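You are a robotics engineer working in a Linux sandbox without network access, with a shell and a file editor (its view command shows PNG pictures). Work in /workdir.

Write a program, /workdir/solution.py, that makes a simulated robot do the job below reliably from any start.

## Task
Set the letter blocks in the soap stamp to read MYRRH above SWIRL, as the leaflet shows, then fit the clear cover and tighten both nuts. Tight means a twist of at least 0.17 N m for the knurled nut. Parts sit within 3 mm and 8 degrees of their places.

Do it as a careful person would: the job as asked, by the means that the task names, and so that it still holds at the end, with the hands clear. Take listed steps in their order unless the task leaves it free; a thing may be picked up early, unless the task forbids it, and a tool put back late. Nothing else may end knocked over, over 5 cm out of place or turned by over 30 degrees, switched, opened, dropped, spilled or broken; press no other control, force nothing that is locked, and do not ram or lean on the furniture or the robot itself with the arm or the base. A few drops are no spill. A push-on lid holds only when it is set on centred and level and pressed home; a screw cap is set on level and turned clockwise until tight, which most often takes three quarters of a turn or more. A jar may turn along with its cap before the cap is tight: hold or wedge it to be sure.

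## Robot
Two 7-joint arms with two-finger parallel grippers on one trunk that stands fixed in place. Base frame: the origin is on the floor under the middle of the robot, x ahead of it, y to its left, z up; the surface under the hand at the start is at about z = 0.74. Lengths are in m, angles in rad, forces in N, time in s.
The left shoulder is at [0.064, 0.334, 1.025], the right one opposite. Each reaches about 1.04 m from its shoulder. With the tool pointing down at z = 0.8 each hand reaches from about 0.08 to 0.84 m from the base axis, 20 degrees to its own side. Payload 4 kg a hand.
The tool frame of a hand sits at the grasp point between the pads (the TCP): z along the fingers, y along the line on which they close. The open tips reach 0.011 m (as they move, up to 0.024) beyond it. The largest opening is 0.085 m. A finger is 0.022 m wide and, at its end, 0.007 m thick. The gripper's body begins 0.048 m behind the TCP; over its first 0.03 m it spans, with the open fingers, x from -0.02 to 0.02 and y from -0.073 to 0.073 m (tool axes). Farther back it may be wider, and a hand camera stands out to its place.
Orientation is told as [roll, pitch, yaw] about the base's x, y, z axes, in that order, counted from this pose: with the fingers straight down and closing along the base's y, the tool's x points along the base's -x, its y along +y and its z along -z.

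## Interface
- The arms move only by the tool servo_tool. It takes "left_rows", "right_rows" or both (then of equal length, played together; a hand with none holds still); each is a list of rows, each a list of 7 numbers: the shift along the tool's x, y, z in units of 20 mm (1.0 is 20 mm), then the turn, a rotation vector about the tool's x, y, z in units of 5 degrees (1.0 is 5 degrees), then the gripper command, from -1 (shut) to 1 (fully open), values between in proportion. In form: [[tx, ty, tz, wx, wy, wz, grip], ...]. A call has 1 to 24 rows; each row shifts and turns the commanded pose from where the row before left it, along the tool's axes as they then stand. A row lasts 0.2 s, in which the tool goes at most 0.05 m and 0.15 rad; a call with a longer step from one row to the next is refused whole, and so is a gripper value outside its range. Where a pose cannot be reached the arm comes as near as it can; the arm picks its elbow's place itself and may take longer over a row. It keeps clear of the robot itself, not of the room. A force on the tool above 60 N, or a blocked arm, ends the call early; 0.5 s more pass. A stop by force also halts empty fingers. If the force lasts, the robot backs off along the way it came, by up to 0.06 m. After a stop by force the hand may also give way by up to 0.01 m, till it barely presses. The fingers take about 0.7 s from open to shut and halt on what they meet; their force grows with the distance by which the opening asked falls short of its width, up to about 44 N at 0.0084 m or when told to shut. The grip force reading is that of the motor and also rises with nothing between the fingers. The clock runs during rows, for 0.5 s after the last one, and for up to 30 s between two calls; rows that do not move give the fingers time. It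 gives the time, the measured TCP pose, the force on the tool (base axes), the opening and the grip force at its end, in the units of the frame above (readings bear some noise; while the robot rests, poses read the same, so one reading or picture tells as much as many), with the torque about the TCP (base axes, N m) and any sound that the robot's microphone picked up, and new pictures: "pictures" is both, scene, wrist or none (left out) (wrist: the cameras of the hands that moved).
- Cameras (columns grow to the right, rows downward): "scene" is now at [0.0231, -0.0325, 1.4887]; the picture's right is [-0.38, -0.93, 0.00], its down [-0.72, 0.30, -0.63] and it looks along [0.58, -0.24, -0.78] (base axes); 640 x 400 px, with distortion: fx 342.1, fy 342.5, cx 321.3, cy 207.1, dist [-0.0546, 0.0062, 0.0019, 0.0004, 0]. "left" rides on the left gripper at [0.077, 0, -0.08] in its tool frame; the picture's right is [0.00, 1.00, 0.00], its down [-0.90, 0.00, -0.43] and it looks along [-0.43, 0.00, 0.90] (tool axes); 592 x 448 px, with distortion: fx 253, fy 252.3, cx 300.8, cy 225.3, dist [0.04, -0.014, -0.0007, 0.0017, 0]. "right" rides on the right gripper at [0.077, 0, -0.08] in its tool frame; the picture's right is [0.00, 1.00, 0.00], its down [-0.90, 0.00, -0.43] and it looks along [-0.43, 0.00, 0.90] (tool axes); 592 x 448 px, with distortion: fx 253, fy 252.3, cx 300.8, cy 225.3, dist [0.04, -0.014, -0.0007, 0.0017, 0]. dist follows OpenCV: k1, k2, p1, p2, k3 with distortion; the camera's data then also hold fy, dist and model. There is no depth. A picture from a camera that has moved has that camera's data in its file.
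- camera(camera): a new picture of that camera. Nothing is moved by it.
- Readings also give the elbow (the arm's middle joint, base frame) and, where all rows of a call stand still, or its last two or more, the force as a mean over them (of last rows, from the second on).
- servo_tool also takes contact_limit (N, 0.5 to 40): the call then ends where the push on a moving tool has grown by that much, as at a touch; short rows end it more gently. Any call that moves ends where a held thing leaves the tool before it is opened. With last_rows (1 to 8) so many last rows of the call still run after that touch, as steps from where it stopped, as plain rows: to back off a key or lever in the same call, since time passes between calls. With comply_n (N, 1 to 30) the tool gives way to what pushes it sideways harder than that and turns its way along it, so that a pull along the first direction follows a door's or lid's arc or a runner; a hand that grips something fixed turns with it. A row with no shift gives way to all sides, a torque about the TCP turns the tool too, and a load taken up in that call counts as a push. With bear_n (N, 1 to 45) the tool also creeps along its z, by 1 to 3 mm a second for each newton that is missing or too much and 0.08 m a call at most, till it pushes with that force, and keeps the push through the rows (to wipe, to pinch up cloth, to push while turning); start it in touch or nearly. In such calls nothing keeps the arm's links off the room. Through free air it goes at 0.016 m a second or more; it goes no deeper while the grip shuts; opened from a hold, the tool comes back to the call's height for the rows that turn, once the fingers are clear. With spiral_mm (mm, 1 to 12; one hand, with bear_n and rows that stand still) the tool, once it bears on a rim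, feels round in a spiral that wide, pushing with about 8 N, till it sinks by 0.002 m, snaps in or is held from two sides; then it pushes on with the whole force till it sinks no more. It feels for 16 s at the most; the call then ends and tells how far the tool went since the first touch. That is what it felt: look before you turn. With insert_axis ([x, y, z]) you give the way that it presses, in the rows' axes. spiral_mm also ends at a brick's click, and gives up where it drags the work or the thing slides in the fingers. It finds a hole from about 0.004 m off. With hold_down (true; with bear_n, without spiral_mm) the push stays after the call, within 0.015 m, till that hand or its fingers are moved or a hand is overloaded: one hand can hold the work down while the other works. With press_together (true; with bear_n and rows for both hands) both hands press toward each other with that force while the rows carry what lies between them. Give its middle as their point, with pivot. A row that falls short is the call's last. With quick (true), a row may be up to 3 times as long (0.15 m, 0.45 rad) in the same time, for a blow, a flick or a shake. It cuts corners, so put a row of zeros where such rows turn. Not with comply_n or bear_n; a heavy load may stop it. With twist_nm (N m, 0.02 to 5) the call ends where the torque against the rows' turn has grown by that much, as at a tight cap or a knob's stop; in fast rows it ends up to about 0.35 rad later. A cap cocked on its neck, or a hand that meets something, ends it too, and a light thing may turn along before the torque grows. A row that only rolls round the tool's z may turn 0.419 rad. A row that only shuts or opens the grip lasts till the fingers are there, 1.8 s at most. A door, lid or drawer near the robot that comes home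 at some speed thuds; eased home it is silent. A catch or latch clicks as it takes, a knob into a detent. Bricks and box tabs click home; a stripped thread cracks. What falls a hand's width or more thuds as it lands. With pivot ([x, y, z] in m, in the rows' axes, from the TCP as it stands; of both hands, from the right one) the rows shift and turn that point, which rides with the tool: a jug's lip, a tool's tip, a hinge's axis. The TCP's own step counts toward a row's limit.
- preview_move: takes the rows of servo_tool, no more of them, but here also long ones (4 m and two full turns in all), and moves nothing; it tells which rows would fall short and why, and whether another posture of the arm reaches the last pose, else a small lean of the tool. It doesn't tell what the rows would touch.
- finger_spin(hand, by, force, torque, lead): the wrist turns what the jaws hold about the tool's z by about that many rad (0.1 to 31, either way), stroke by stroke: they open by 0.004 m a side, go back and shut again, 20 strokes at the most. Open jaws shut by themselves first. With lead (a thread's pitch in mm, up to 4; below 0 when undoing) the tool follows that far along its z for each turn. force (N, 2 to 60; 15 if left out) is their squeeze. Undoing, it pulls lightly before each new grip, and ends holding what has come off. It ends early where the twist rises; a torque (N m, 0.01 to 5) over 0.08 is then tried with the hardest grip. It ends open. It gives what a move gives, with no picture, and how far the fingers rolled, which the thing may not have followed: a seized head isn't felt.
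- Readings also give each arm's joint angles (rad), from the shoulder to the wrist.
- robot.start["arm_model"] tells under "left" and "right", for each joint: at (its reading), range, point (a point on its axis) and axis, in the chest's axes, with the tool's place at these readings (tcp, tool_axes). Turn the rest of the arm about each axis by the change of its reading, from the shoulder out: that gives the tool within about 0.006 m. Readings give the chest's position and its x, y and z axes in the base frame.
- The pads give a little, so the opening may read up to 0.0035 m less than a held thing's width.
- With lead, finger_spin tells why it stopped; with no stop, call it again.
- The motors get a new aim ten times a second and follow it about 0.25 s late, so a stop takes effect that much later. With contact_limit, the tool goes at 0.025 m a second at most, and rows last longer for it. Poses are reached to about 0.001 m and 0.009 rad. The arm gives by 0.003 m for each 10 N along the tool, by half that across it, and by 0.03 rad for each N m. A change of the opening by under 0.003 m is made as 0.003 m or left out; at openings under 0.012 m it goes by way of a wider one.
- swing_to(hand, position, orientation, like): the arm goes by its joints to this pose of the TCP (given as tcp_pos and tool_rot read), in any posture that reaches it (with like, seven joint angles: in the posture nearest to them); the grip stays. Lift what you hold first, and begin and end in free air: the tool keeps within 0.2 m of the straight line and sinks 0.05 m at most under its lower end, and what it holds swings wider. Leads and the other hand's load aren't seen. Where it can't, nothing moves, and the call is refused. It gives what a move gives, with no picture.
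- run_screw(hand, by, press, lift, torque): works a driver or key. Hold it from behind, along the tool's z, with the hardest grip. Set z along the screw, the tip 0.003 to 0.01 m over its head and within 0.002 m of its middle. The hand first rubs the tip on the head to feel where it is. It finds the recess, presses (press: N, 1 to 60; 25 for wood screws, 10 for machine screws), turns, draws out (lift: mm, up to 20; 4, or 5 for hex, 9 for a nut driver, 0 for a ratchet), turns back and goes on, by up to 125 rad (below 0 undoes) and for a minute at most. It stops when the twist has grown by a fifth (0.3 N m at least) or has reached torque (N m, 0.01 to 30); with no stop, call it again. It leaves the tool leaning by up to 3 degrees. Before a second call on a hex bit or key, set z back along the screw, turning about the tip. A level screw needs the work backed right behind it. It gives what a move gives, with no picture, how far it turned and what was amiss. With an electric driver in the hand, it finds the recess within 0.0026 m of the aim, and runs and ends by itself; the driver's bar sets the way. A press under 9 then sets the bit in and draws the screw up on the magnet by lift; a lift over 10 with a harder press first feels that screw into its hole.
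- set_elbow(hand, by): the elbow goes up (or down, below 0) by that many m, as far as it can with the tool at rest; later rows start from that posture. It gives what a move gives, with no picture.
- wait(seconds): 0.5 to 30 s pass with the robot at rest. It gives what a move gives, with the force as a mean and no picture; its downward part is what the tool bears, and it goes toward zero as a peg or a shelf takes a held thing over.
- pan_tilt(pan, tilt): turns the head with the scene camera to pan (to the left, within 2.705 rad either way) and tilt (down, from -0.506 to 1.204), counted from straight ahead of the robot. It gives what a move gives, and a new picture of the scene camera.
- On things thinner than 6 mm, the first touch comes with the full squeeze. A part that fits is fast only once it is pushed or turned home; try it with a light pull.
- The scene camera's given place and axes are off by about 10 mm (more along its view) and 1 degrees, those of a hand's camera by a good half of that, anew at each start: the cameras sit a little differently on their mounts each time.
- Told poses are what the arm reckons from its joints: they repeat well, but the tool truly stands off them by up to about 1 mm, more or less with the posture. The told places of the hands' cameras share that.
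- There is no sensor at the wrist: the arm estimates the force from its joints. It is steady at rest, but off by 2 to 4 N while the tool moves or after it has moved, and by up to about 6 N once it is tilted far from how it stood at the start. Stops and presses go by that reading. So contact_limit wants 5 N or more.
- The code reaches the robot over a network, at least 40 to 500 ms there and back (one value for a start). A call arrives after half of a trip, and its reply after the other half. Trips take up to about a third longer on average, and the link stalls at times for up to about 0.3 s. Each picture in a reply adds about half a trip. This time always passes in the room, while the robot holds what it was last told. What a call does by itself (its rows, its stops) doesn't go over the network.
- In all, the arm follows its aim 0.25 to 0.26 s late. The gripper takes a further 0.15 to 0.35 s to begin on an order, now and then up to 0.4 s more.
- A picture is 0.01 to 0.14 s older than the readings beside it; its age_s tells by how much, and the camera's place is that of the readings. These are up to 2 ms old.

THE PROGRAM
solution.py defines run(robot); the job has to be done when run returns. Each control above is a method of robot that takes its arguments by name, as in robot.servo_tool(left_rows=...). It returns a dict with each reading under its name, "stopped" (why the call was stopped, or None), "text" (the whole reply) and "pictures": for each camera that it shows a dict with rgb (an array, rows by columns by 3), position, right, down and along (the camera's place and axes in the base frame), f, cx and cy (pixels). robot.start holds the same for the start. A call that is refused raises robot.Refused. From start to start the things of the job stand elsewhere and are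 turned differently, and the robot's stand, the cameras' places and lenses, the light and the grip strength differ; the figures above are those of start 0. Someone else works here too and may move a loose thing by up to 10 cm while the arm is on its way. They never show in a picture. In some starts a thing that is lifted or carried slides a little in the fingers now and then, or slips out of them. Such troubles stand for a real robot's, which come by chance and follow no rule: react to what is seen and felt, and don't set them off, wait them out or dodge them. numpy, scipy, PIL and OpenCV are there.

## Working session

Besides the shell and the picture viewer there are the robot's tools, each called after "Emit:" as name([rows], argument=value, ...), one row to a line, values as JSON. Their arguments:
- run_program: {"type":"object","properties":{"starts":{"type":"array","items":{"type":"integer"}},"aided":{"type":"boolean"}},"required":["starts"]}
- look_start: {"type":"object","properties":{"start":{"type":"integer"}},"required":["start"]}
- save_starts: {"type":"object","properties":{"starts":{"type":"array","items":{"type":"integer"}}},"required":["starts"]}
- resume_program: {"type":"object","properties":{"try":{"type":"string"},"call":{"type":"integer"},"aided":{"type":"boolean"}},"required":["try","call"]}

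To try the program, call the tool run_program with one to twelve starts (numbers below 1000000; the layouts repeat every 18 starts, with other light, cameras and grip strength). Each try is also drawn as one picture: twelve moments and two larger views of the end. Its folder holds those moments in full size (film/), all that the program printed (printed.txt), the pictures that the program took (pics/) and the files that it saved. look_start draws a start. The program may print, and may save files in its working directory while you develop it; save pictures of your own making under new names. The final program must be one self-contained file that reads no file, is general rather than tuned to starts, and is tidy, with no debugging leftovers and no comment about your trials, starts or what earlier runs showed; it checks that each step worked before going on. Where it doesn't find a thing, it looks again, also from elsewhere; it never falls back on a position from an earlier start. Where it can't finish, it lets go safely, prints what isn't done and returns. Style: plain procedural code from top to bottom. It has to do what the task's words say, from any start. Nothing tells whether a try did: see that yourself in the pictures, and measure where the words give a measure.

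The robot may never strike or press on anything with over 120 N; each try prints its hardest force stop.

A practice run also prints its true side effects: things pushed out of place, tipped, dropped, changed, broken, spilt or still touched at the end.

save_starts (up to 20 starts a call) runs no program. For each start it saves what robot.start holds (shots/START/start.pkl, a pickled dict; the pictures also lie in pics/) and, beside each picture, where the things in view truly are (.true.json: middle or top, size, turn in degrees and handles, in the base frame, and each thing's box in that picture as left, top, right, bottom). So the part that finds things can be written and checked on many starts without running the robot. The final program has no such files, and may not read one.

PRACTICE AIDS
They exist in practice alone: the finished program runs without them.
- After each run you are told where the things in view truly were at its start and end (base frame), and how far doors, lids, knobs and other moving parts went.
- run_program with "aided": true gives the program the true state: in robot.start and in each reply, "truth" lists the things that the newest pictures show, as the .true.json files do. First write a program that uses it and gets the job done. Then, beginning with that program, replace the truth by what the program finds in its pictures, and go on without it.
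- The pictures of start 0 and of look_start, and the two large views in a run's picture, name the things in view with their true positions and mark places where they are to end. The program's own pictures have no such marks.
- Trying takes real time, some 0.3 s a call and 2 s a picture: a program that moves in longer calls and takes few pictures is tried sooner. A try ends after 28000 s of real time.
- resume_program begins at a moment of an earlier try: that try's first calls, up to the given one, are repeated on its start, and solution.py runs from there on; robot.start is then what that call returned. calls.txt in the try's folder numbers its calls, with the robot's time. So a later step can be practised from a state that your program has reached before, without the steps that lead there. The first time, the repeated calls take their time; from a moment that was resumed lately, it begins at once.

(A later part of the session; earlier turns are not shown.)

```bash
cd /workdir; cat src/p4.py src/p5.py
```

```text
# ---------------------------------------------------------------- finding blocks, nuts and the cover

def make_thing(kind, place, score=1.0, letter="", rest="upright"):
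    return SimpleNamespace(kind=kind, place=place, score=score, letter=letter, rest=rest)


def moved(thing, place):
    return SimpleNamespace(**{**vars(thing), "place": place})


@functools.lru_cache(maxsize=None)
def face_drawing(letters, blur):
    """A block's top with the mean of these letters over the red bar, blurred by tenths of a millimetre."""
    face = np.ones((161, 131, 3), np.float32)
    for letter in letters:
        ink = np.zeros(face.shape[:2], np.uint8)
        stroke = np.array(STROKES[letter]) * [10, -10] + [65, 80]
        cv2.polylines(ink, [np.round(stroke).astype(np.int32)], False, 1, 15)
        face -= 0.72 * ink[..., None] / len(letters)
    face[139:156, 13:118] = [0.67, 0.25, 0.23]
    return cv2.GaussianBlur(face, (0, 0), blur, borderType=cv2.BORDER_REPLICATE)[::5, ::5].copy()


def match_face(view, guess, letters, reach, turns):
    blur = round(0.9 * np.linalg.norm(guess[0] - view["position"]) / view["focal"][0] / (0.1 * MM))
    return best_match(view, view["rgb"], lambda _: face_drawing(letters, blur), guess, reach,
                      np.radians(turns), 0.5 * MM)


def read_block(view, guess):
    """The upright block near this place, or None."""
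    score, place = match_face(view, guess, "".join(STROKES), 2.5 * MM, range(-12, 13, 6))
    if score < 0.45:
        return None
    letter = max(STROKES, key=lambda letter: match_face(view, place, letter, 1.5 * MM, (-4, 0, 4))[0])
    score, place = match_face(view, place, letter, 1.5 * MM, range(-8, 9, 2))
    return make_thing("block", place, score, letter) if score > 0.82 else None


def small_spots(view, image, level, least, most_area):
    """The small spots where the image stands out by more than least: middle and heading of each."""
    image = cv2.morphologyEx(smooth(image, 0.8), cv2.MORPH_TOPHAT, np.ones((17, 17), np.uint8))
    mask = image > np.maximum(least, 0.55 * cv2.dilate(image, np.ones((5, 5), np.uint8)))
    _, labels, stats, middles = cv2.connectedComponentsWithStats((mask & (hidden_mask(view) == 0)).astype(np.uint8))
    spots = []
    for label in range(1, len(stats)):
        point = on_level(view, middles[label], level)
        pixel_size = (point - view["position"]) @ view["axes"][:, 2] / view["focal"][0]
        if stats[label, 4] >= 5 and stats[label, 4] * pixel_size ** 2 < most_area and in_range(view, point):
            along = np.linalg.eigh(np.cov(np.nonzero(labels == label)[::-1]))[1][:, 1]
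            spots.append((point, heading(on_level(view, middles[label] + along, level) - point)))
    return spots


def in_range(view, point):
    """Whether the camera is near enough and steep enough over this point to tell what stands there."""
    height = view["position"][2] - point[2]
    return flat_distance(point, view["position"]) < min(1.15 * height, 0.22) and not behind_leaflet(view, point)


def find_upright_blocks(view):
    red, green, _ = cv2.split(view["rgb"])
    redness = (red - green).clip(0) / cv2.dilate(smooth(green, 1), np.ones((7, 7), np.uint8)).clip(0.5)
    blocks = []
    for bar, yaw in small_spots(view, redness, TABLE + BLOCK_HEIGHT, 0.09, 70 * MM ** 2):
        for axes in (about_z(yaw), about_z(yaw + math.pi)):
            blocks.append(read_block(view, (bar + BAR_OFFSET * axes[:, 1], axes)))
    return strongest([block for block in blocks if block])


def best_of(things):
    return max(things, key=lambda thing: thing.score)


def strongest(things):
    """Of things that claim the same spot, only the one that matches best."""
    kept = []
    for thing in sorted(things, key=lambda thing: -thing.score):
        if all(flat_distance(thing.place[0], other.place[0]) > 12 * MM for other in kept):
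            kept.append(thing)
    return kept


def nut_solids(place):
    return [to_base(place, drum(NUT_RADIUS, (0, -KNURL_HEIGHT))),
            to_base(place, drum(BOSS_RADIUS, (-KNURL_HEIGHT, -NUT_HEIGHT)))]


def hull_marks(view, solid):
    """Pixels along the outline of a convex solid, and the outward normal at each."""
    hull = cv2.convexHull(project(view, solid).astype(np.float32))[:, 0]
    pixels, directions = polygon_marks(cv2.approxPolyDP(hull, 0.3, True)[:, 0], 1.5)
    return pixels, directions[:, ::-1] * [1, -1]


def nut_marks(view, nut):
    """The marks along a nut's outline and, counting double, round its bore if that faces the camera."""
    solids, top = solids_of(nut), own_place(nut)
    pixels, normals = join_marks([hull_marks(view, solid) for solid in solids])
    outer = sample(solids_mask(view, solids), pixels + 2 * normals) == 0
    eye = to_local(top, view["position"]) + NUT_HEIGHT / 2 * UP
    bore = hull_marks(view, to_base(top, drum(BORE_RADIUS, (0 if eye[2] > 0 else -NUT_HEIGHT,))))
    return join_marks([(pixels[outer], normals[outer])] + [bore] * 2 * int(abs(eye[2]) > 0.25 * np.linalg.norm(eye)))


def match_nut(view, hidden, nut, turn, reach):
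    """The nut, turned so and shifted within reach to where most of its marks show as the edges of something dark."""
    nut = moved(nut, (nut.place[0], about_z(turn) @ nut.place[1]))
    pixels, normals = nut_marks(view, nut)
    visible = in_picture(view, pixels) & (sample(hidden, pixels) == 0)
    origins = (nut.place[0] + reach * plane_grid(1, 1, 1 / 12)).reshape(-1, 3)
    pixels = pixels + (project(view, origins) - project(view, nut.place[0]))[:, None]
    inner, outer = (remap(materials(view)["darkness"], pixels + side * normals) for side in (-1.2, 1.2))
    shares = ramp(inner - outer, 0.03, 0.3) @ visible / max(visible.sum(), 0.75 * len(visible))
    return make_thing("nut", (origins[shares.argmax()], nut.place[1]), shares.max(), rest=nut.rest)


def read_nut(view, hidden, point, is_bore):
    """The nut near this point, or None. Where the picture leaves it open how it rests, it counts as upright."""
    nuts = []
    for rest in ("upright", *RESTS["nut"]):
        nut = on_the_table(make_thing("nut", (point, np.eye(3)), rest=rest))
        if rest in ("cone", "rim"):
            nut = best_of(match_nut(view, hidden, nut, turn, 12 * MM) for turn in turns_round(24))
            nuts.append(best_of(match_nut(view, hidden, nut, turn, 2 * MM) for turn in np.radians(range(-9, 10, 3))))
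        else:
            nuts.append(match_nut(view, hidden, nut, 0.0, 0.0 if is_bore else 9 * MM))
    nuts[0].score += 0.1
    best = best_of(nuts)
    best.score > 0.62 and log("nut", best.place[0].round(4), best.rest, round(np.degrees(heading(best.place[1][:, 0]))), [round(float(n.score), 2) for n in nuts])
    least = 0.83 if not is_bore else 0.65 if best.rest == "upright" else 0.77
    return best if best.score > least else None


def find_bores(view):
    """The middles of the round holes in grey things that are as high as a nut."""
    darkness, bores = materials(view)["darkness"], []
    round_hole = smooth(np.linalg.norm(plane_grid(5.5 * MM, 5.5 * MM, 0.25 * MM), axis=2) > BORE_RADIUS, 3)
    for spot, _ in small_spots(view, darkness, TABLE + NUT_HEIGHT, 0.25, 80 * MM ** 2):
        score, (bore, _) = best_match(view, -darkness, lambda _: round_hole, (spot, np.eye(3)), 2 * MM, [0], 0.25 * MM)
        ring, middle = (rectify(view, view["rgb"], bore + drum(radius, (0,))[None])[0] for radius in (6 * MM, MM))
        if score > 0.6 and middle.mean() / 0.65 < np.median(ring) < 0.9 and np.ptp(ring.mean(0)) < 0.25 * ring.mean():
            bores.append(bore)
    return bores


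def find_nuts(view, known):
    """The nuts in sight, apart from the known solids: those whose bores show, then other dark patches."""
    hidden = hidden_mask(view, known)
    nuts = list(filter(None, (read_nut(view, hidden, bore, True) for bore in find_bores(view))))
    known = known + [solid for nut in nuts for solid in solids_of(nut)]
    for point, _ in patches(view, "dark", TABLE + 10 * MM, 1.5e-4, 1.5e-3, known):
        nuts.append(read_nut(view, hidden, point, False) if in_sight(view, point) else None)
    return strongest([nut for nut in nuts if nut])


def cover_solids(place):
    """The handle with its rounded edges, and the plate."""
    half, round_off = np.array([HANDLE_LENGTH, HANDLE_WIDTH, HANDLE_HEIGHT]) / 2, 2 * MM
    handle = np.vstack([box(*np.outer(half - round_off * (1 - axis), [-1, 1])) for axis in np.eye(3)])
    plate = box((-COVER_LENGTH / 2, COVER_LENGTH / 2), (-COVER_WIDTH / 2, COVER_WIDTH / 2), (0, -COVER_THICKNESS))
    return [to_base(place, handle + half * UP), to_base(place, plate)]


def fit_plate(view, guess):
    """Refines the cover's place on the faint outline of its plate; None if that does not show."""
    tint, hidden = smooth(tealness(view), 0.8), hidden_mask(view, cover_solids(guess)[:1])
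    points, directions = polygon_marks(rectangle(COVER_LENGTH, COVER_WIDTH), 3 * MM, 3 * MM)
    facing = ((to_local(guess, view["position"]) - points) * np.cross(directions, UP)).sum(1) > 0
    marks = points - COVER_THICKNESS * facing[:, None] * UP, directions
    cover = guess
    for reach in (10, 6, 3, 2):
        edges, visible = find_edges(view, tint, cover, marks, reach, hidden, 0.008)
        if len(edges[0]) < 30:
            return None
        x, y, yaw = solve(lambda v: np.r_[edge_errors(view, level_place(v[0], v[1], guess[0][2], v[2]), edges),
                                          (v[:2] - guess[0][:2]) / MM],
                          np.r_[cover[0][:2], heading(cover[1][:, 0])])
        cover = level_place(x, y, guess[0][2], yaw)
    return cover if (np.abs(edge_errors(view, cover, edges)) < 1).sum() > 0.4 * visible else None


def match_handle(view, guess, reach, turns):
    """How well the cover's wooden handle shows near this place of the cover, and where."""
    for cell, reach, turns in ((1.5 * MM, reach, turns), (0.5 * MM, 3 * MM, range(-9, 10, 3))):
        score, guess = best_match(view, materials(view)["wood"], lambda place: silhouette(
            view, place, [(cover_solids(place)[0], 1)], 0.045, 0.036, cell), guess, reach, np.radians(turns), cell)
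    return score, guess


def find_covers(view):
    covers = []
    for patch in patches(view, "wood", TABLE + COVER_THICKNESS + HANDLE_HEIGHT / 2, 3e-4, 2e-3):
        if in_range(view, patch[0]):
            score, place = match_handle(view, raised(patch, -HANDLE_HEIGHT / 2), 6 * MM, range(0, 180, 10))
            covers.append(make_thing("cover", score > 0.8 and fit_plate(view, place), score))
    return [cover for cover in covers if cover.place]


def own_place(thing):
    """The place of a thing's top. The place that is kept of a fallen part is level, amid its head or knurl."""
    if thing.rest == "upright":
        return thing.place
    lean, turn = np.radians(RESTS[thing.kind][thing.rest])
    axes = thing.place[1] @ about_y(lean) @ about_z(turn)
    return thing.place[0] + (HEAD_HEIGHT if thing.kind == "block" else KNURL_HEIGHT) / 2 * axes[:, 2], axes


def solids_of(thing):
    """Convex pieces that make up a thing."""
    if thing.kind == "body":
        return ([body_slab(thing.place, BODY_HEIGHT)] + body_solids(thing.place)
                + (cover_solids(cover_place(thing.place))[1:] if state.covered else []))
    return {"nut": nut_solids, "cover": cover_solids}.get(thing.kind, block_solids)(own_place(thing))


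def on_the_table(thing):
    return moved(thing, raised(thing.place, TABLE - np.vstack(solids_of(thing))[:, 2].min()))


def corners_of(thing, tipping=np.eye(3)):
    """The corners of a thing in the axes of its own place, tipped so."""
    return np.vstack(solids_of(moved(thing, (np.zeros(3), tipping))))


def match_outline(view, block, reach, turns):
    """The block where, near its place, its outline best fits what looks like its material."""
    place = block.place
    for cell, reach, turns in ((1.5 * MM, reach, turns), (0.5 * MM, 2 * MM, range(-12, 13, 3))):
        score, place = best_match(view, materials(view)["cream"], lambda place: silhouette(
            view, place, [(solid, 1) for solid in solids_of(moved(block, place))], 0.03, 0.024, cell),
            place, reach, np.radians(turns), cell)
    return make_thing("block", place, score, rest=block.rest)


def find_fallen_blocks(view, known):
    """The blocks in sight that have fallen over on the table, apart from the known solids."""
    blocks = []
    for place in patches(view, "cream", TABLE + 10 * MM, 1.5e-4, 1.3e-3, known):
        if in_sight(view, place[0]):
            guesses = [on_the_table(make_thing("block", place, rest=rest)) for rest in RESTS["block"]]
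            blocks.append(best_of(match_outline(view, guess, 9 * MM, range(0, 360, 15)) for guess in guesses))
    return [block for block in blocks if block.score > 0.81]


def in_sight(view, point):
    """Whether a block or nut at this point of the table would show in this view."""
    foot = np.r_[point[:2], TABLE]
    return (in_range(view, foot + 1.3 * BLOCK_HEIGHT * UP) and flat_distance(foot, view["position"]) < 0.19
            and fully_seen(view, [foot + drum(17 * MM, (0, BLOCK_HEIGHT), 8)]))


# ---------------------------------------------------------------- keeping track of the table

MAP_CELL = 2.5 * MM
MAP = plane_grid(0.36, 0.62, MAP_CELL) + [0.6, -0.3, RACK_TOP]


def stamp():
    return make_thing("body", state.body)


def on_stamp(point):
    return (np.abs(to_local(state.body, point)[:2]) < [BODY_LENGTH / 2, BODY_WIDTH / 2]).all()


def map_cells(points):
    """The column and the row of the map for each point."""
    return np.round((np.asarray(points) - MAP[0, 0])[..., :2] * [1, -1] / MAP_CELL).astype(np.int32)


def note_racks(view):
    """Adds the wood in this view to the map, and outlines the racks: the wood that is wide enough for one."""
    in_view = (in_picture(view, project(view, MAP)) & (rectify(view, hidden_mask(view), MAP) == 0)
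               & (np.linalg.norm(MAP - view["position"], axis=2) < 1.5 * (view["position"][2] - RACK_TOP)))
    state.wood[in_view] = rectify(view, materials(view)["wood"], MAP)[in_view] > 0.5
    wide = cv2.dilate(cv2.erode(closed(state.wood, 7), np.ones((19, 19), np.uint8)), np.ones((17, 17), np.uint8))
    state.racks = np.zeros_like(wide)
    for contour in cv2.findContours(wide, cv2.RETR_EXTERNAL, cv2.CHAIN_APPROX_SIMPLE)[0]:
        cv2.fillConvexPoly(state.racks, np.round(cv2.boxPoints(cv2.minAreaRect(contour))).astype(np.int32), 1)


def on_rack(point):
    return sample(state.racks, map_cells([point]))[0] > 0


def on_table(thing):
    return not on_stamp(thing.place[0]) and not on_rack(thing.place[0])


def behind_studs(view, point):
    """Whether the ray to this point passes the top of a stud, so that what it shows may be a nut on that."""
    crossing = on_level(view, project(view, point), state.body[0][2] + NUT_SEAT)
    return any(flat_distance(crossing, nut_place(state.body, end)[0]) < NUT_RADIUS for end in (0, 1))


def known_solids():
    return [solid for thing in state.things + [stamp()] for solid in solids_of(thing)]


def parts_missing(kind):
    """How many of the parts of this kind that are still to be fitted are not known to stand upright on the table."""
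    wanted = {"block": [letter for slot, letter in enumerate(TEXT) if slot not in state.filled],
              "cover": [""] * (not state.covered), "nut": [""] * (len(STUDS) - len(state.nutted))}[kind]
    known = [thing.letter for thing in state.things if thing.kind == kind and thing.rest == "upright"]
    return sum((Counter(wanted) - Counter(known)).values())


def note(view):
    """Brings the stamp's place, the racks and the loose things up to date. Gives the things in this view."""
    state.body = find_body([view]) or state.body
    if state.load:
        return []
    note_racks(view)
    found = find_upright_blocks(view) + find_nuts(view, solids_of(stamp())) + find_covers(view)
    for thing in found:
        if thing.letter not in TEXT and not on_stamp(thing.place[0]):
            top = on_level(view, project(view, thing.place[0]), SPARE_TOP)
            thing.kind, thing.place = "spare", (top, thing.place[1])
    found = [thing for thing in found
             if (thing.kind == "spare" or on_table(thing)) and not behind_studs(view, thing.place[0])]
    kept = [old for old in state.things if (old.rest == "upright" or not in_sight(view, old.place[0]))
            and all(flat_distance(old.place[0], new.place[0]) > 14 * MM for new in found)]
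    state.things = found + [old for old in kept if old.kind == "spare" or on_table(old)]
    fallen = list(filter(on_table, find_fallen_blocks(view, known_solids()))) if parts_missing("block") else []
    state.things += fallen
    return found + fallen


def forget(thing):
    state.things = [other for other in state.things if other is not thing]


def height_map(but, rack_height):
    """The height of all that stands on the table, but for one thing; 0 where the table is bare."""
    things = [thing for thing in state.things if thing is not but] + ([] if but and but.kind == "body" else [stamp()])
    heights = np.zeros(MAP.shape[:2], np.float32)
    for solid in sorted((solid for thing in things for solid in solids_of(thing)), key=lambda s: s[:, 2].max()):
        cv2.fillConvexPoly(heights, cv2.convexHull(map_cells(solid)), solid[:, 2].max())
    return np.maximum(heights, state.racks * np.float32(rack_height))


def obstacles(near, but):
    """Points on the tops of all that stands near this point, but for one thing."""
    heights = height_map(but, RACK_TOP)
    points = np.c_[MAP[heights > 0][:, :2], heights[heights > 0]]
    return points[np.linalg.norm(points[:, :2] - near[:2], axis=1) < 0.22]


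def survey_places(wider):
    """Tool places from which the camera sees the whole work area, the far row last."""
    rows = [(0.44, 0.0, (-0.07, -0.32, -0.57)), (0.58, 0.0, (-0.59, -0.32, -0.05)), (0.72, 0.22, (-0.04, -0.32, -0.59))]
    if wider:
        rows = [(0.33, 0.0, (-0.1, -0.45)), (0.46, 0.0, (-0.72, -0.45, -0.2, 0.07)),
                (0.62, 0.15, (0.07, -0.2, -0.45, -0.72)), (0.76, 0.5, (-0.68, -0.45, -0.2, 0.03))]
    return [(np.array([x, y, 0.92]), tool_frame(math.pi, lean)) for x, lean, ys in rows for y in ys]


def look_over(point, aslant=0.0):
    """A view with the camera right above this point, or that far off it, or as near to that as the hand gets."""
    toward = heading(shoulder("right") - point)
    for short, lean, turn in itertools.product((aslant, -aslant, 0.07, -0.07, 0.12), (0.2, 0.45), (0.0, 0.8, -0.8)):
        rotation = tool_frame(toward + turn, lean)
        camera = np.r_[point[:2], TABLE + 0.21] + short * about_z(toward)[:, 0]
        if travel((camera - rotation @ CAMERA_MOUNT, rotation)):
            break
    return look()


def look_at(thing, aside=0.0):
    """A view of where this thing should be. A nut is seen aslant, which tells its top from its foot."""
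    return look_over(thing.place[0], aside + 0.06 * (thing.kind == "nut"))


def search(have_it, hint):
    """Looks at the spot hinted at, then over the whole table from two sets of places, until it is found."""
    note(look_over(hint))
    for wider in (False, True):
        for place in sorted(survey_places(wider), key=lambda place: flat_distance(place[0] + [0.05, 0, 0], hint)):
            if have_it():
                return True
            state.looks_left -= 1
            if state.looks_left < 0:
                raise GiveUp("a part was not found, however often it was looked for")
            if travel(place):
                note(look())
    return have_it()


def find_stamp():
    before = state.body
    if not search(lambda: state.body is not before, before[0]):
        raise GiveUp("the stamp was not found again")


def refit_body(view):
    """Finds the stamp in this view, or else elsewhere. True if it is about where it was thought to be."""
    before = state.body
    body, share, edges = match_body(view, before, 8 * MM, range(-6, 7, 3))
    log("refit", round(share, 2), len(edges[0]), np.round(apart(body, before), 4))
    if share < 0.45:
        find_stamp()
        return False
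    state.body = body
    distance, angle = apart(body, before)
    return distance < 5 * MM and angle < 0.08


def views_of_body():
    """Views of the stamp from several sides."""
    toward, views = heading(shoulder("right") - state.body[0]), []
    for turn, lean in ((1.6, 0), (0, 0), (0, 0.45), (-1.6, 0), (1.3, 0.35), (-1.3, 0.35), (0.8, 0.2), (-0.8, 0.2)):
        if len(views) < 5 and travel(drawn_back((state.body[0], tool_frame(toward + turn, lean)), 0.09 + 0.05 * lean)):
            views.append(look())
    return views


def get_to_know_the_table():
    """Finds the leaflets and the stamp, calibrates the camera on the stamp, and notes all the loose things."""
    for wider in (False, True, False, True):
        views = [look() for place in survey_places(wider) if travel(place)]
        state.leaflets = state.leaflets or find_leaflets(views[-3:])
        state.body = find_body(views)
        if state.body and calibrate(views_of_body(), state.body):
            body, views = state.body, [aim_view(view, state.errors) for view in views]
            state.leaflets = find_leaflets(views[-3:]) or state.leaflets
            for view in views:
                note(view)
            state.body = body
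            return
    raise GiveUp("the stamp body was not found")
```

```bash
cd /workdir; cat src/p6.py
```

```text
# ---------------------------------------------------------------- moving about

def hand_solids(width):
    """Boxes, in the tool frame, that enclose the gripper and its camera."""
    tip, inner = tip_reach(width), width / 2
    pad = box((-0.011, 0.011), (inner, inner + 0.008), (tip - 0.038, tip))
    return [pad, pad * [1, -1, 1],
            box((-0.016, 0.016), (-inner - 0.028, inner + 0.028), (-0.05, tip - 0.034)),
            box((-0.022, 0.022), (-0.075, 0.075), (-0.085, -0.04)),
            box((-0.056, 0.1), (-0.046, 0.046), (-0.12, -0.083))]


def box_distance(points, corners):
    outside = np.maximum(corners.min(0) - points, points - corners.max(0)).clip(0)
    return np.linalg.norm(outside, axis=1).min(initial=1.0)


def hand_clearance(place, width, points):
    """How far the gripper at this place stays from these points and from the leaflets."""
    solids, local = hand_solids(width), to_local(place, points)
    return min([box_distance(local, solid) for solid in solids]
               + [leaflet_clearance(to_base(place, np.vstack(solids))).min()])


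def moving_solids(hand):
    """The gripper and its load, in the tool frame."""
    return hand_solids(opening(hand)) + (state.load.solids if state.load and hand == "right" else [])


def outline(place, hand="right"):
    return to_base(place, np.vstack(moving_solids(hand)))


def hovering(place, hand="right"):
    """The place above this one at which the hand and its load are over all that stands on the table."""
    return raised(place, max(0.0, SAFE_HEIGHT - outline(place, hand)[:, 2].min()))


def rise(hand="right"):
    if hovering(state.aim[hand], hand)[0][2] > state.aim[hand][0][2] + 2 * MM:
        glide(hovering(state.aim[hand], hand), hand=hand)


def path_is_clear(hand, first, last):
    for angles in np.linspace(first, last, 14)[1:-1]:
        corners = outline(forward_kinematics(hand, angles)[0], hand)
        if corners[:, 2].min() < SAFE_HEIGHT - 4 * MM or leaflet_clearance(corners).min() < 0.012:
            return False
    return True


def travel(place, hand="right", then=()):
    """Takes the tool over the table to a place, in a posture that also suits the places that follow."""
    angles = find_posture(hand, [place, *then])
    if angles is None or leaflet_clearance(outline(place, hand)).min() < 5 * MM:
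        return False
    rise(hand)
    if not path_is_clear(hand, joints(hand), angles):
        detour = find_posture(hand, [(np.array([0.5, shoulder(hand)[1], 0.96]), tool_frame(math.pi))])
        detour[6] = (joints(hand)[6] + angles[6]) / 2
        swing(hand, forward_kinematics(hand, detour)[0], detour)
    return swing(hand, place, angles)


def park(hand):
    travel((np.array([0.38, 0.3 if hand == "left" else -0.42, 1.03]), tool_frame(math.pi)), hand)


# ---------------------------------------------------------------- carrying

def cheapest_way(costs, start, goal):
    """The cells, as row and column, from start to goal along which the costs add up to the least."""
    diagonal = np.array([[0.4, 0, 0.4], [0, 0, 0], [0.4, 0, 0.4]])
    to_go = np.full(costs.shape, np.inf)
    to_go[goal] = 0
    for _ in range(sum(costs.shape)):
        to_go = np.minimum(to_go, grey_erosion(to_go, structure=-diagonal, mode="nearest") + costs)
    to_go, way = np.pad(to_go, 1, constant_values=np.inf), [start]
    while way[-1] != goal:
        row, column = way[-1]
        down, across = divmod((to_go[row:row + 3, column:column + 3] + diagonal).argmin(), 3)
        way.append((row + down - 1, column + across - 1))
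    return way


def way_over_table(heights, start, goal):
    """Points from start to goal that keep, where they can, to bare table within easy reach."""
    spots = MAP[::4, ::4]
    radius = round(np.abs(corners_of(state.load.thing)[:, 1]).max() / MAP_CELL) + 4
    beneath = cv2.dilate(heights, cv2.getStructuringElement(cv2.MORPH_ELLIPSE, (2 * radius + 1,) * 2))[::4, ::4]
    x, y = spots[..., 0], spots[..., 1]
    outlying = (x > 0.66) | (y > -0.02) | (np.linalg.norm((spots - shoulder("right"))[..., :2], axis=2) > 0.62)
    costs = (1 + 3 * outlying + 9 * ((x < 0.34) | (y < -0.72))
             + 3 * (beneath > 0) + 4 * (beneath > TABLE + BLOCK_HEIGHT + 2 * MM))
    first, last = (tuple(np.clip(map_cells(point)[::-1] // 4, 0, np.array(costs.shape) - 1)) for point in (start, goal))
    way = [spots[cell][:2] for cell in cheapest_way(costs, first, last)]
    return np.vstack([start[:2], gaussian_filter1d(way, 1.5, axis=0, mode="nearest")[2:-2], goal[:2]])


def least_height(tool, heights):
    """The height at which the tool, otherwise placed so, has the hand and its load just on these heights."""
    lifts = []
    for solid in moving_solids("right"):
        corners, footprint = to_base(tool, solid), np.zeros(heights.shape, np.uint8)
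        cv2.fillConvexPoly(footprint, cv2.convexHull(map_cells(corners)), 1)
        lifts.append(heights[footprint > 0].max(initial=TABLE) - corners[:, 2].min())
    return tool[0][2] + max(lifts)


def low_way(goal, angles):
    """Tool places that take the load to just over its goal, no higher than they must be, ending in this posture."""
    start, offset = state.aim["right"], state.load.hold[0]
    heights = height_map(state.load.thing, SPARE_TOP)
    way = way_over_table(heights, to_base(start, offset), to_base(goal, offset))

    # The tool turns the way round that its joints allow, on the part of the way that is far from the leaflets.
    between = [forward_kinematics("right", q)[0][1] for q in np.linspace(joints("right"), angles, 12)]
    bearings = np.unwrap([yaw_and_lean(rotation) for rotation in (start[1], *between, goal[1])], axis=0)
    shares = np.r_[0, np.cumsum((np.maximum(way[1:, 0], way[:-1, 0]) < 0.65) + 1e-3)]
    stages = np.c_[way, bearings[0] + np.outer(shares / shares[-1], bearings[-1] - bearings[0])]
    along = np.r_[0, np.cumsum(np.linalg.norm(np.diff(stages, axis=0) * [1, 1, 0.12, 0.12], axis=1) + 1e-9)]
    even = np.linspace(0, along[-1], math.ceil(along[-1] / 0.014) + 1)
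    tools = []
    for x, y, yaw, lean in zip(*(np.interp(even, along, column) for column in stages.T)):
        tools.append((np.array([x, y, TABLE]) - tool_frame(yaw, lean) @ offset, tool_frame(yaw, lean)))

    # Low things may have been overlooked while blocks are still about, and to the left of the work area.
    bare = np.where((MAP[..., 1] > -0.02) | (state.load.thing.kind == "block"), TABLE + 0.021, TABLE + 0.007)
    heights = np.maximum(cv2.dilate(heights, np.ones((7, 7), np.uint8)) + 0.012, bare)
    needed = np.array([least_height(tool, heights) for tool in tools])
    needed[-1] = max(needed[-1], goal[0][2] + 5 * MM)
    ramps = needed - 1.5 * (np.abs(even[:, None] - even) - 0.014).clip(0)
    return [(np.r_[tool[0][:2], z], tool[1]) for tool, z in zip(tools, ramps.max(1))]


def carry(goal):
    """Takes the load to just over this place of the tool, low down so that it cannot fall far. True if it got there."""
    angles = find_posture("right", [raised(goal, 0.065), goal])
    if angles is None:
        return False
    way = low_way(goal, angles)
    if (all(leaflet_clearance(outline(place)).min() > 3 * MM for place in way)
            and all(posture_ok("right", posture, 0.41) for posture in postures_along(way))):
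        glide(*way, way[-1], way[-1], step=0.026)
        distance, angle = apart(tool_place(), way[-1])
        log("carried", len(way), ((tool_place()[0] - way[-1][0]) / MM).round(1), round(angle, 3), "z", round(max(p[0][2] for p in way), 3), way[-1][0][2].round(3), (joints("right") - angles).round(1))
        if distance < 2 * MM and angle < 0.03:
            return True
    log("high carry")
    return travel(hovering(goal), then=[goal])


# ---------------------------------------------------------------- taking things and putting them down

def grip_spot(thing, turn):
    """Where a thing is pinched, in axes turned so; its width there; and the level that the tips stay over."""
    if thing.rest != "upright":
        corners = corners_of(thing, about_z(-turn))
        low, high = corners.min(0), corners.max(0)
        return (low + high) / 2 * [1, 1, 0], high[1] - low[1], low[2]
    height, length, width, floor = {"block": (-5.5 * MM, HEAD_LENGTH, HEAD_WIDTH, -BLOCK_HEIGHT),
                                    "nut": (-5.5 * MM, 2 * NUT_RADIUS, 2 * NUT_RADIUS, -NUT_HEIGHT),
                                    "cover": (11.5 * MM, HANDLE_LENGTH, HANDLE_WIDTH, 0.0),
                                    "body": (-4 * MM, BODY_LENGTH, BODY_WIDTH, -BODY_HEIGHT)}[thing.kind]
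    return height * UP, width if abs(math.sin(turn)) < 0.5 else length, floor


def make_grasp(thing, turn, lean, shift=0.0):
    """The grasp with the tool turned so against the thing, and shifted in the direction of that turn."""
    spot, width, floor = grip_spot(thing, turn)
    rotation = tool_frame(turn, lean)
    tip = about_z(turn) @ (spot + [shift, 0, 0]) + 5.5 * MM * rotation[:, 2]
    tip[2] = max(tip[2], floor + 2.5 * MM + 11 * MM * abs(math.sin(lean)))
    tool = within(thing.place, drawn_back((tip, rotation), tip_reach(width)))
    return SimpleNamespace(tool=tool, width=width, lean=lean, turn=turn, shift=shift,
                           opening=min(FULL_OPENING, width + (15 if width > 0.05 else 11) * MM))


def upright_grasps(thing):
    """The grasps with which a thing can be fitted. A block is taken off its middle, away from its neighbour."""
    shifts = {"block": [4 * MM], "body": [0.0, 0.012, -0.012, 0.024, -0.024]}.get(thing.kind, [0.0])
    return [make_grasp(thing, turn, 0.0, shift * math.cos(turn))
            for shift in shifts for turn in turns_round(12 if thing.kind == "nut" else 2)]


def watch_place(grasp):
    """The tool drawn back along the fingers, from where the camera has the thing in sight."""
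    lowest = to_base(grasp.tool, np.vstack(hand_solids(grasp.opening)))[:, 2].min()
    return drawn_back(grasp.tool, max(0.06, (SAFE_HEIGHT - lowest) / math.cos(grasp.lean)))


def best_grasp(thing, grasps, least_room=0.0):
    """Of the grasps that have room and are in reach, the one with the most room and the least turning.

    When several tries in a row have missed, the next best ones get their turn.
    """
    points = obstacles(thing.place[0], thing)
    for grasp in grasps:
        grasp.room = hand_clearance(grasp.tool, grasp.opening, points)
    ranked = sorted(grasps, key=lambda grasp: (-round(min(grasp.room, 8 * MM), 3), abs(grasp.shift),
                                               apart(grasp.tool, tool_place())[1]))
    usable = (grasp for grasp in ranked if grasp.room > least_room + 0.5 * MM
              and find_posture("right", [watch_place(grasp), grasp.tool, raised(grasp.tool, 0.07)]) is not None)
    choices = list(itertools.islice(usable, state.misses // 2 + 1))
    return choices[state.misses // 2 % len(choices)] if choices else None


def any_grasp(thing):
    """A grasp with which a thing can be brought to a better spot, or None: the plainest one that has room."""
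    counts = {"block": [4], "nut": [2, 12] if thing.rest in ("cone", "rim") else [12]}.get(thing.kind, [2])
    for least_room, count, lean in itertools.product((3 * MM, 0.0), counts, (0.0, 0.2, 0.35, 0.5, 0.65, 0.8)):
        grasps = [make_grasp(thing, turn, lean, shift) for turn in turns_round(count) for shift in (0, 5 * MM, -5 * MM)]
        grasp = best_grasp(thing, grasps, least_room)
        if grasp:
            return grasp
    return None


def seen_again(thing, view):
    """The thing as this view shows it, turned like before if it has like sides; None if it is not there."""
    if thing.kind == "body":
        return stamp() if refit_body(view) else None
    forget(thing)
    for other in note(view):
        alike = (other.kind, other.letter, other.rest) == (thing.kind, thing.letter, thing.rest)
        if alike and flat_distance(other.place[0], thing.place[0]) < 0.02:
            if thing.kind == "cover" and other.place[1][:, 0] @ thing.place[1][:, 0] < 0:
                other.place = other.place[0], about_z(math.pi) @ other.place[1]
            return other
    state.lost_at = thing.place[0]
    return None


def take(thing, grasp):
    """Grips a thing, an upright one after a look from close by. False if it was not as expected."""
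    state.misses += 1
    rise()
    set_opening(grasp.opening)
    if not travel(watch_place(grasp), then=[grasp.tool, raised(grasp.tool, 0.07)]):
        raise Mishap("the hand did not get to the part")
    if thing.rest == "upright":
        planned, thing = grasp, seen_again(thing, look())
        if thing is None:
            return False
        grasp = make_grasp(thing, planned.turn, planned.lean, planned.shift)
        distance, angle = apart(grasp.tool, planned.tool)
        if distance > 0.012 or angle > 0.2:
            return False
    glide(drawn_back(grasp.tool, 0.025))
    state.lost_at = thing.place[0]
    forget(thing)
    if not glide(grasp.tool, step=0.005, contact_limit=8):
        blocked = apart(tool_place(), grasp.tool)[0] > 5 * MM
        glide(drawn_back(state.aim["right"], 1.5 * MM))
        if blocked and thing.kind != "body" and shift_blindly(thing.kind):
            return False
        if blocked:
            raise Mishap("the fingers met something on their way down")
    at_grip = tool_place()
    set_opening(0.0)
    if abs(opening() - grasp.width) > 3.5 * MM:
        raise Mishap("the fingers did not close on the part as they should")
    hold = within(inverse(grasp.tool), thing.place)
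    hold[0][[0, 2]] = to_local(at_grip, thing.place[0])[[0, 2]]
    pick_up(thing, hold)
    return True


def pick_up(thing, hold):
    """Notes that the fingers hold this thing, at this place of the tool frame."""
    state.load = SimpleNamespace(thing=thing, hold=hold, width=opening(), solids=solids_of(moved(thing, hold)))
    state.lost_at, state.misses = None, 0


def tool_for(place):
    """The tool's place that brings the load to this place."""
    return within(place, inverse(state.load.hold))


def release():
    width, state.load = state.load.width, None
    set_opening(width + 8 * MM)
    rise()


def free_places(wanted, tipping):
    """Level places for the load, tipped so, that have room all round; those near the wanted spot first."""
    corners = corners_of(state.load.thing, tipping)
    spots = np.array(list(itertools.product(np.arange(0.385, 0.59, 0.02), np.arange(-0.56, -0.09, 0.02))))
    for spot in sorted(spots, key=lambda spot: flat_distance(spot, wanted)):
        points = obstacles(spot, state.load.thing)
        places = [level_place(*spot, TABLE - corners[:, 2].min(), yaw) for yaw in turns_round(12)]
        tools = [tool_for((place[0], place[1] @ tipping)) for place in places]
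        for place, tool in sorted(zip(places, tools), key=lambda pair: apart(pair[1], tool_place())[1]):
            if (box_distance(to_local(place, points)[:, :2], corners[:, :2]) > 0.03
                    and hand_clearance(tool, state.load.width + 8 * MM, points) > 8 * MM and wrist_stays_bent(tool)):
                yield place, tool


def put_down(suits=lambda place: True, tipping=np.eye(3), wanted=None):
    """Sets the load, tipped so, on a free spot that suits, near the wanted one or else near by. Then looks at it."""
    thing = state.load.thing
    for place, tool in free_places(wanted or tool_place()[0], tipping):
        if suits(place) and carry(tool):
            lowest = to_base(tool, np.vstack(hand_solids(opening())))[:, 2].min()
            glide(raised(tool, TABLE + MM - lowest), step=0.002, contact_limit=6)
            release()
            state.body = place if thing.kind == "body" else state.body
            state.lost_at = place[0]
            note(look_at(moved(thing, place)))
            return
    raise Mishap("there is no room to put the part down")


def bring_nearer(thing, suits):
    """Carries a thing, in whatever grasp reaches it, to a free spot that suits."""
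    grasp = any_grasp(thing)
    if grasp is None:
        forget(thing)
        state.lost_at = thing.place[0]
        if not pinch(thing.kind, thing.place[0], heading(thing.place[1][:, 0])):
            raise Mishap("a part cannot be reached")
    elif take(thing, grasp):
        put_down(lambda place: suits(moved(thing, place)))


def shift_blindly(kind):
    """Closes the fingers on a part that lies in an unknown way, and sets it down on a free spot. True if it did."""
    width = opening()
    set_opening(0.0)
    log("pinched", tool_place()[0].round(4), opening())
    if opening() < 8 * MM:
        set_opening(width)
        return False
    tips = to_base(tool_place(), tip_reach(opening()) * UP)
    place = tips + (0 if kind == "cover" else 0.012) * UP, about_z(yaw_and_lean(tool_place()[1])[0])
    pick_up(make_thing(kind, None), within(inverse(tool_place()), place))
    glide(raised(state.aim["right"], 0.035), step=0.005)
    put_down()
    return True


def pinch(kind, point, yaw):
    """Feels for a part at this point, as low down as the known things round it allow. True if it was set aside."""
    state.misses += 1
    points, choices = obstacles(point, None), []
    turns = np.radians([0, 180] if kind == "cover" else [0, 180, 90, 270, 45, 135, 225, 315])
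    shifts = np.array([0, 3, -3, 6, -6, 9, -9]) * MM
    for width, turn, shift in itertools.product([0.04, 0.03] if kind == "block" else [0.04], turns, shifts):
        spot = within(level_place(*point[:2], 0, yaw + turn), level_place(shift, 0, 0, 0))
        gaps = (np.abs(to_local(spot, points)[:, :2]) - [0.011, width / 2 + 0.008]).max(1)
        floors = [points[gaps < margin * MM, 2].max(initial=TABLE) for margin in (0.5, 2, 4)]
        tool = spot[0] + (floors[0] + 2.5 * MM + tip_reach(0.0)) * UP, tool_frame(yaw + turn)
        choices.append((floors, width, tool))
    for _, width, tool in sorted(choices, key=lambda choice: choice[0]):
        if travel(raised(tool, 0.08), then=[tool]):
            set_opening(width)
            log("pinch", tool[0].round(4), np.degrees(yaw_and_lean(tool[1])[0]).round(), width)
            if not glide(tool, step=0.005, contact_limit=6):
                glide(raised(state.aim["right"], 3 * MM))
            return shift_blindly(kind)
    return False


# ---------------------------------------------------------------- getting hold of parts, fallen ones too

def tipping_grasp(thing, least_room):
    """A steeply leaning grasp of a fallen part, whose closing line it can be tipped about; or None."""
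    shift = 7 * MM if thing.rest not in ("top", "cone") else 9 * MM if thing.kind == "block" else 0.0
    turns = turns_round(1 if thing.rest != "top" else 4 if thing.kind == "block" else 12)
    return best_grasp(thing, [make_grasp(thing, turn, math.radians(50), shift) for turn in turns], least_room)


def seen_close_by(fallen):
    """A fallen part as a new look shows it, if need be a second one from the side; None if it is not there."""
    for aside in (0.0, 0.05):
        forget(fallen)
        for seen in note(look_at(fallen, aside)):
            near = flat_distance(seen.place[0], fallen.place[0]) < 0.025
            if near and seen.kind == fallen.kind and seen.rest != "upright":
                return seen
    return None


def raise_up(thing):
    """One step toward standing a fallen part up: tips it over, or lays it where there is room for that."""
    thing = seen_close_by(thing)
    if thing is None:
        return
    grasp = tipping_grasp(thing, 3 * MM) if state.misses < 2 else None
    if grasp is None:
        bring_nearer(thing, lambda laid: tipping_grasp(laid, 10 * MM))
    elif take(thing, grasp):
        angle = math.radians(min(90, RESTS[thing.kind][thing.rest][0]))
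        put_down(tipping=about_y(-angle) @ about_z(-grasp.turn))


def look_alikes(view, kind):
    """The solids of the known things that are of much the same colour as parts of this kind."""
    solids = [solid for thing in state.things if MATERIAL[thing.kind] == MATERIAL[kind] for solid in solids_of(thing)]
    if kind == "block":
        solids += stud_solids(state.body)
        seats = {slot: seat_place(state.body, slot) for slot in state.filled}
        solids += [block_solids(seat)[0] for slot, seat in seats.items()
                   if block_is_set(view, slot) or not in_sight(view, seat[0])]
    return solids + [solid for end in state.nutted for solid in nut_solids(nut_place(state.body, end))]


def find_stray(view, kind, near):
    """The middle and the heading of the densest patch near by that looks like such a part, however it lies; or None."""
    grid = plane_grid(0.09, 0.09, MM) + [*near[:2], SPARE_TOP]
    image = rectify(view, materials(view)[MATERIAL[kind]] * (1 - hidden_mask(view, look_alikes(view, kind))), grid)
    density = smooth(image * (1 - (kind == "cover") * remap(state.racks, map_cells(grid))), 7)
    peak = grid.reshape(-1, 3)[density.argmax()]
    log("stray", peak.round(3), density.max().round(2))
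    if density.max() < (0.3 if kind == "block" else 0.42):
        return None
    _, labels = cv2.connectedComponents((smooth(image, 1.5) > 0.4).astype(np.uint8))
    distances = np.linalg.norm(grid - peak, axis=2)
    points = grid[(labels == np.bincount(labels[(labels > 0) & (distances < 0.012)]).argmax()) & (distances < 0.02)]
    return peak, min(np.radians(range(0, 180, 5)), key=lambda yaw: np.ptp(points @ about_z(yaw)[:, 1]))


def rescue(kind, have_it):
    """Looks where a part was lost, and sets it aside if it lies on or against something. True if that helped."""
    for _ in range(2):
        view = look_over(state.lost_at)
        note(view)
        stray = None if have_it() else find_stray(view, kind, state.lost_at)
        if stray is None:
            return have_it()
        state.lost_at = stray[0]
    return pinch(kind, stray[0], stray[1] + state.misses // 2 * math.pi / 4 * (kind != "cover"))


def gather(kind):
    """Sees to it that all parts of a kind that are still to be fitted are known, and stand upright on the table."""
    def fallen():
        return [thing for thing in state.things if thing.kind == kind and thing.rest != "upright"]

    def have_it():
        return bool(fallen()) or not parts_missing(kind)

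    for _ in range(15):
        if not parts_missing(kind):
            return
        hint = state.body[0] if state.lost_at is None else state.lost_at
        if fallen():
            raise_up(best_of(fallen()))
        elif state.lost_at is None or not any(rescue(kind, have_it) for _ in range(3)):
            search(have_it, hint)
            state.lost_at = hint
    raise GiveUp(f"a {kind} was not found")


def fitting_grasp(thing, goals):
    """A grasp with which the thing can be brought straight to one of the goals, or None."""
    def leads_to(grasp, goal):
        tool = within(goal, within(inverse(thing.place), grasp.tool))
        return find_posture("right", [raised(tool, 0.065), tool]) is not None

    return best_grasp(thing, [grasp for grasp in upright_grasps(thing) if any(leads_to(grasp, goal) for goal in goals)])


def fetch(kind, letter, goals):
    """Gets such a part into the fingers, held so that it can go to one of the goals."""
    for _ in range(8):
        gather(kind)
        parts = [thing for thing in state.things if (thing.kind, thing.letter, thing.rest) == (kind, letter, "upright")]
        thing = min(parts, key=lambda thing: flat_distance(thing.place[0], state.body[0]))
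        grasp = fitting_grasp(thing, goals)
        if grasp is None:
            bring_nearer(thing, lambda laid: fitting_grasp(laid, goals))
        elif take(thing, grasp):
            return
    raise Mishap("the part could not be taken")
```

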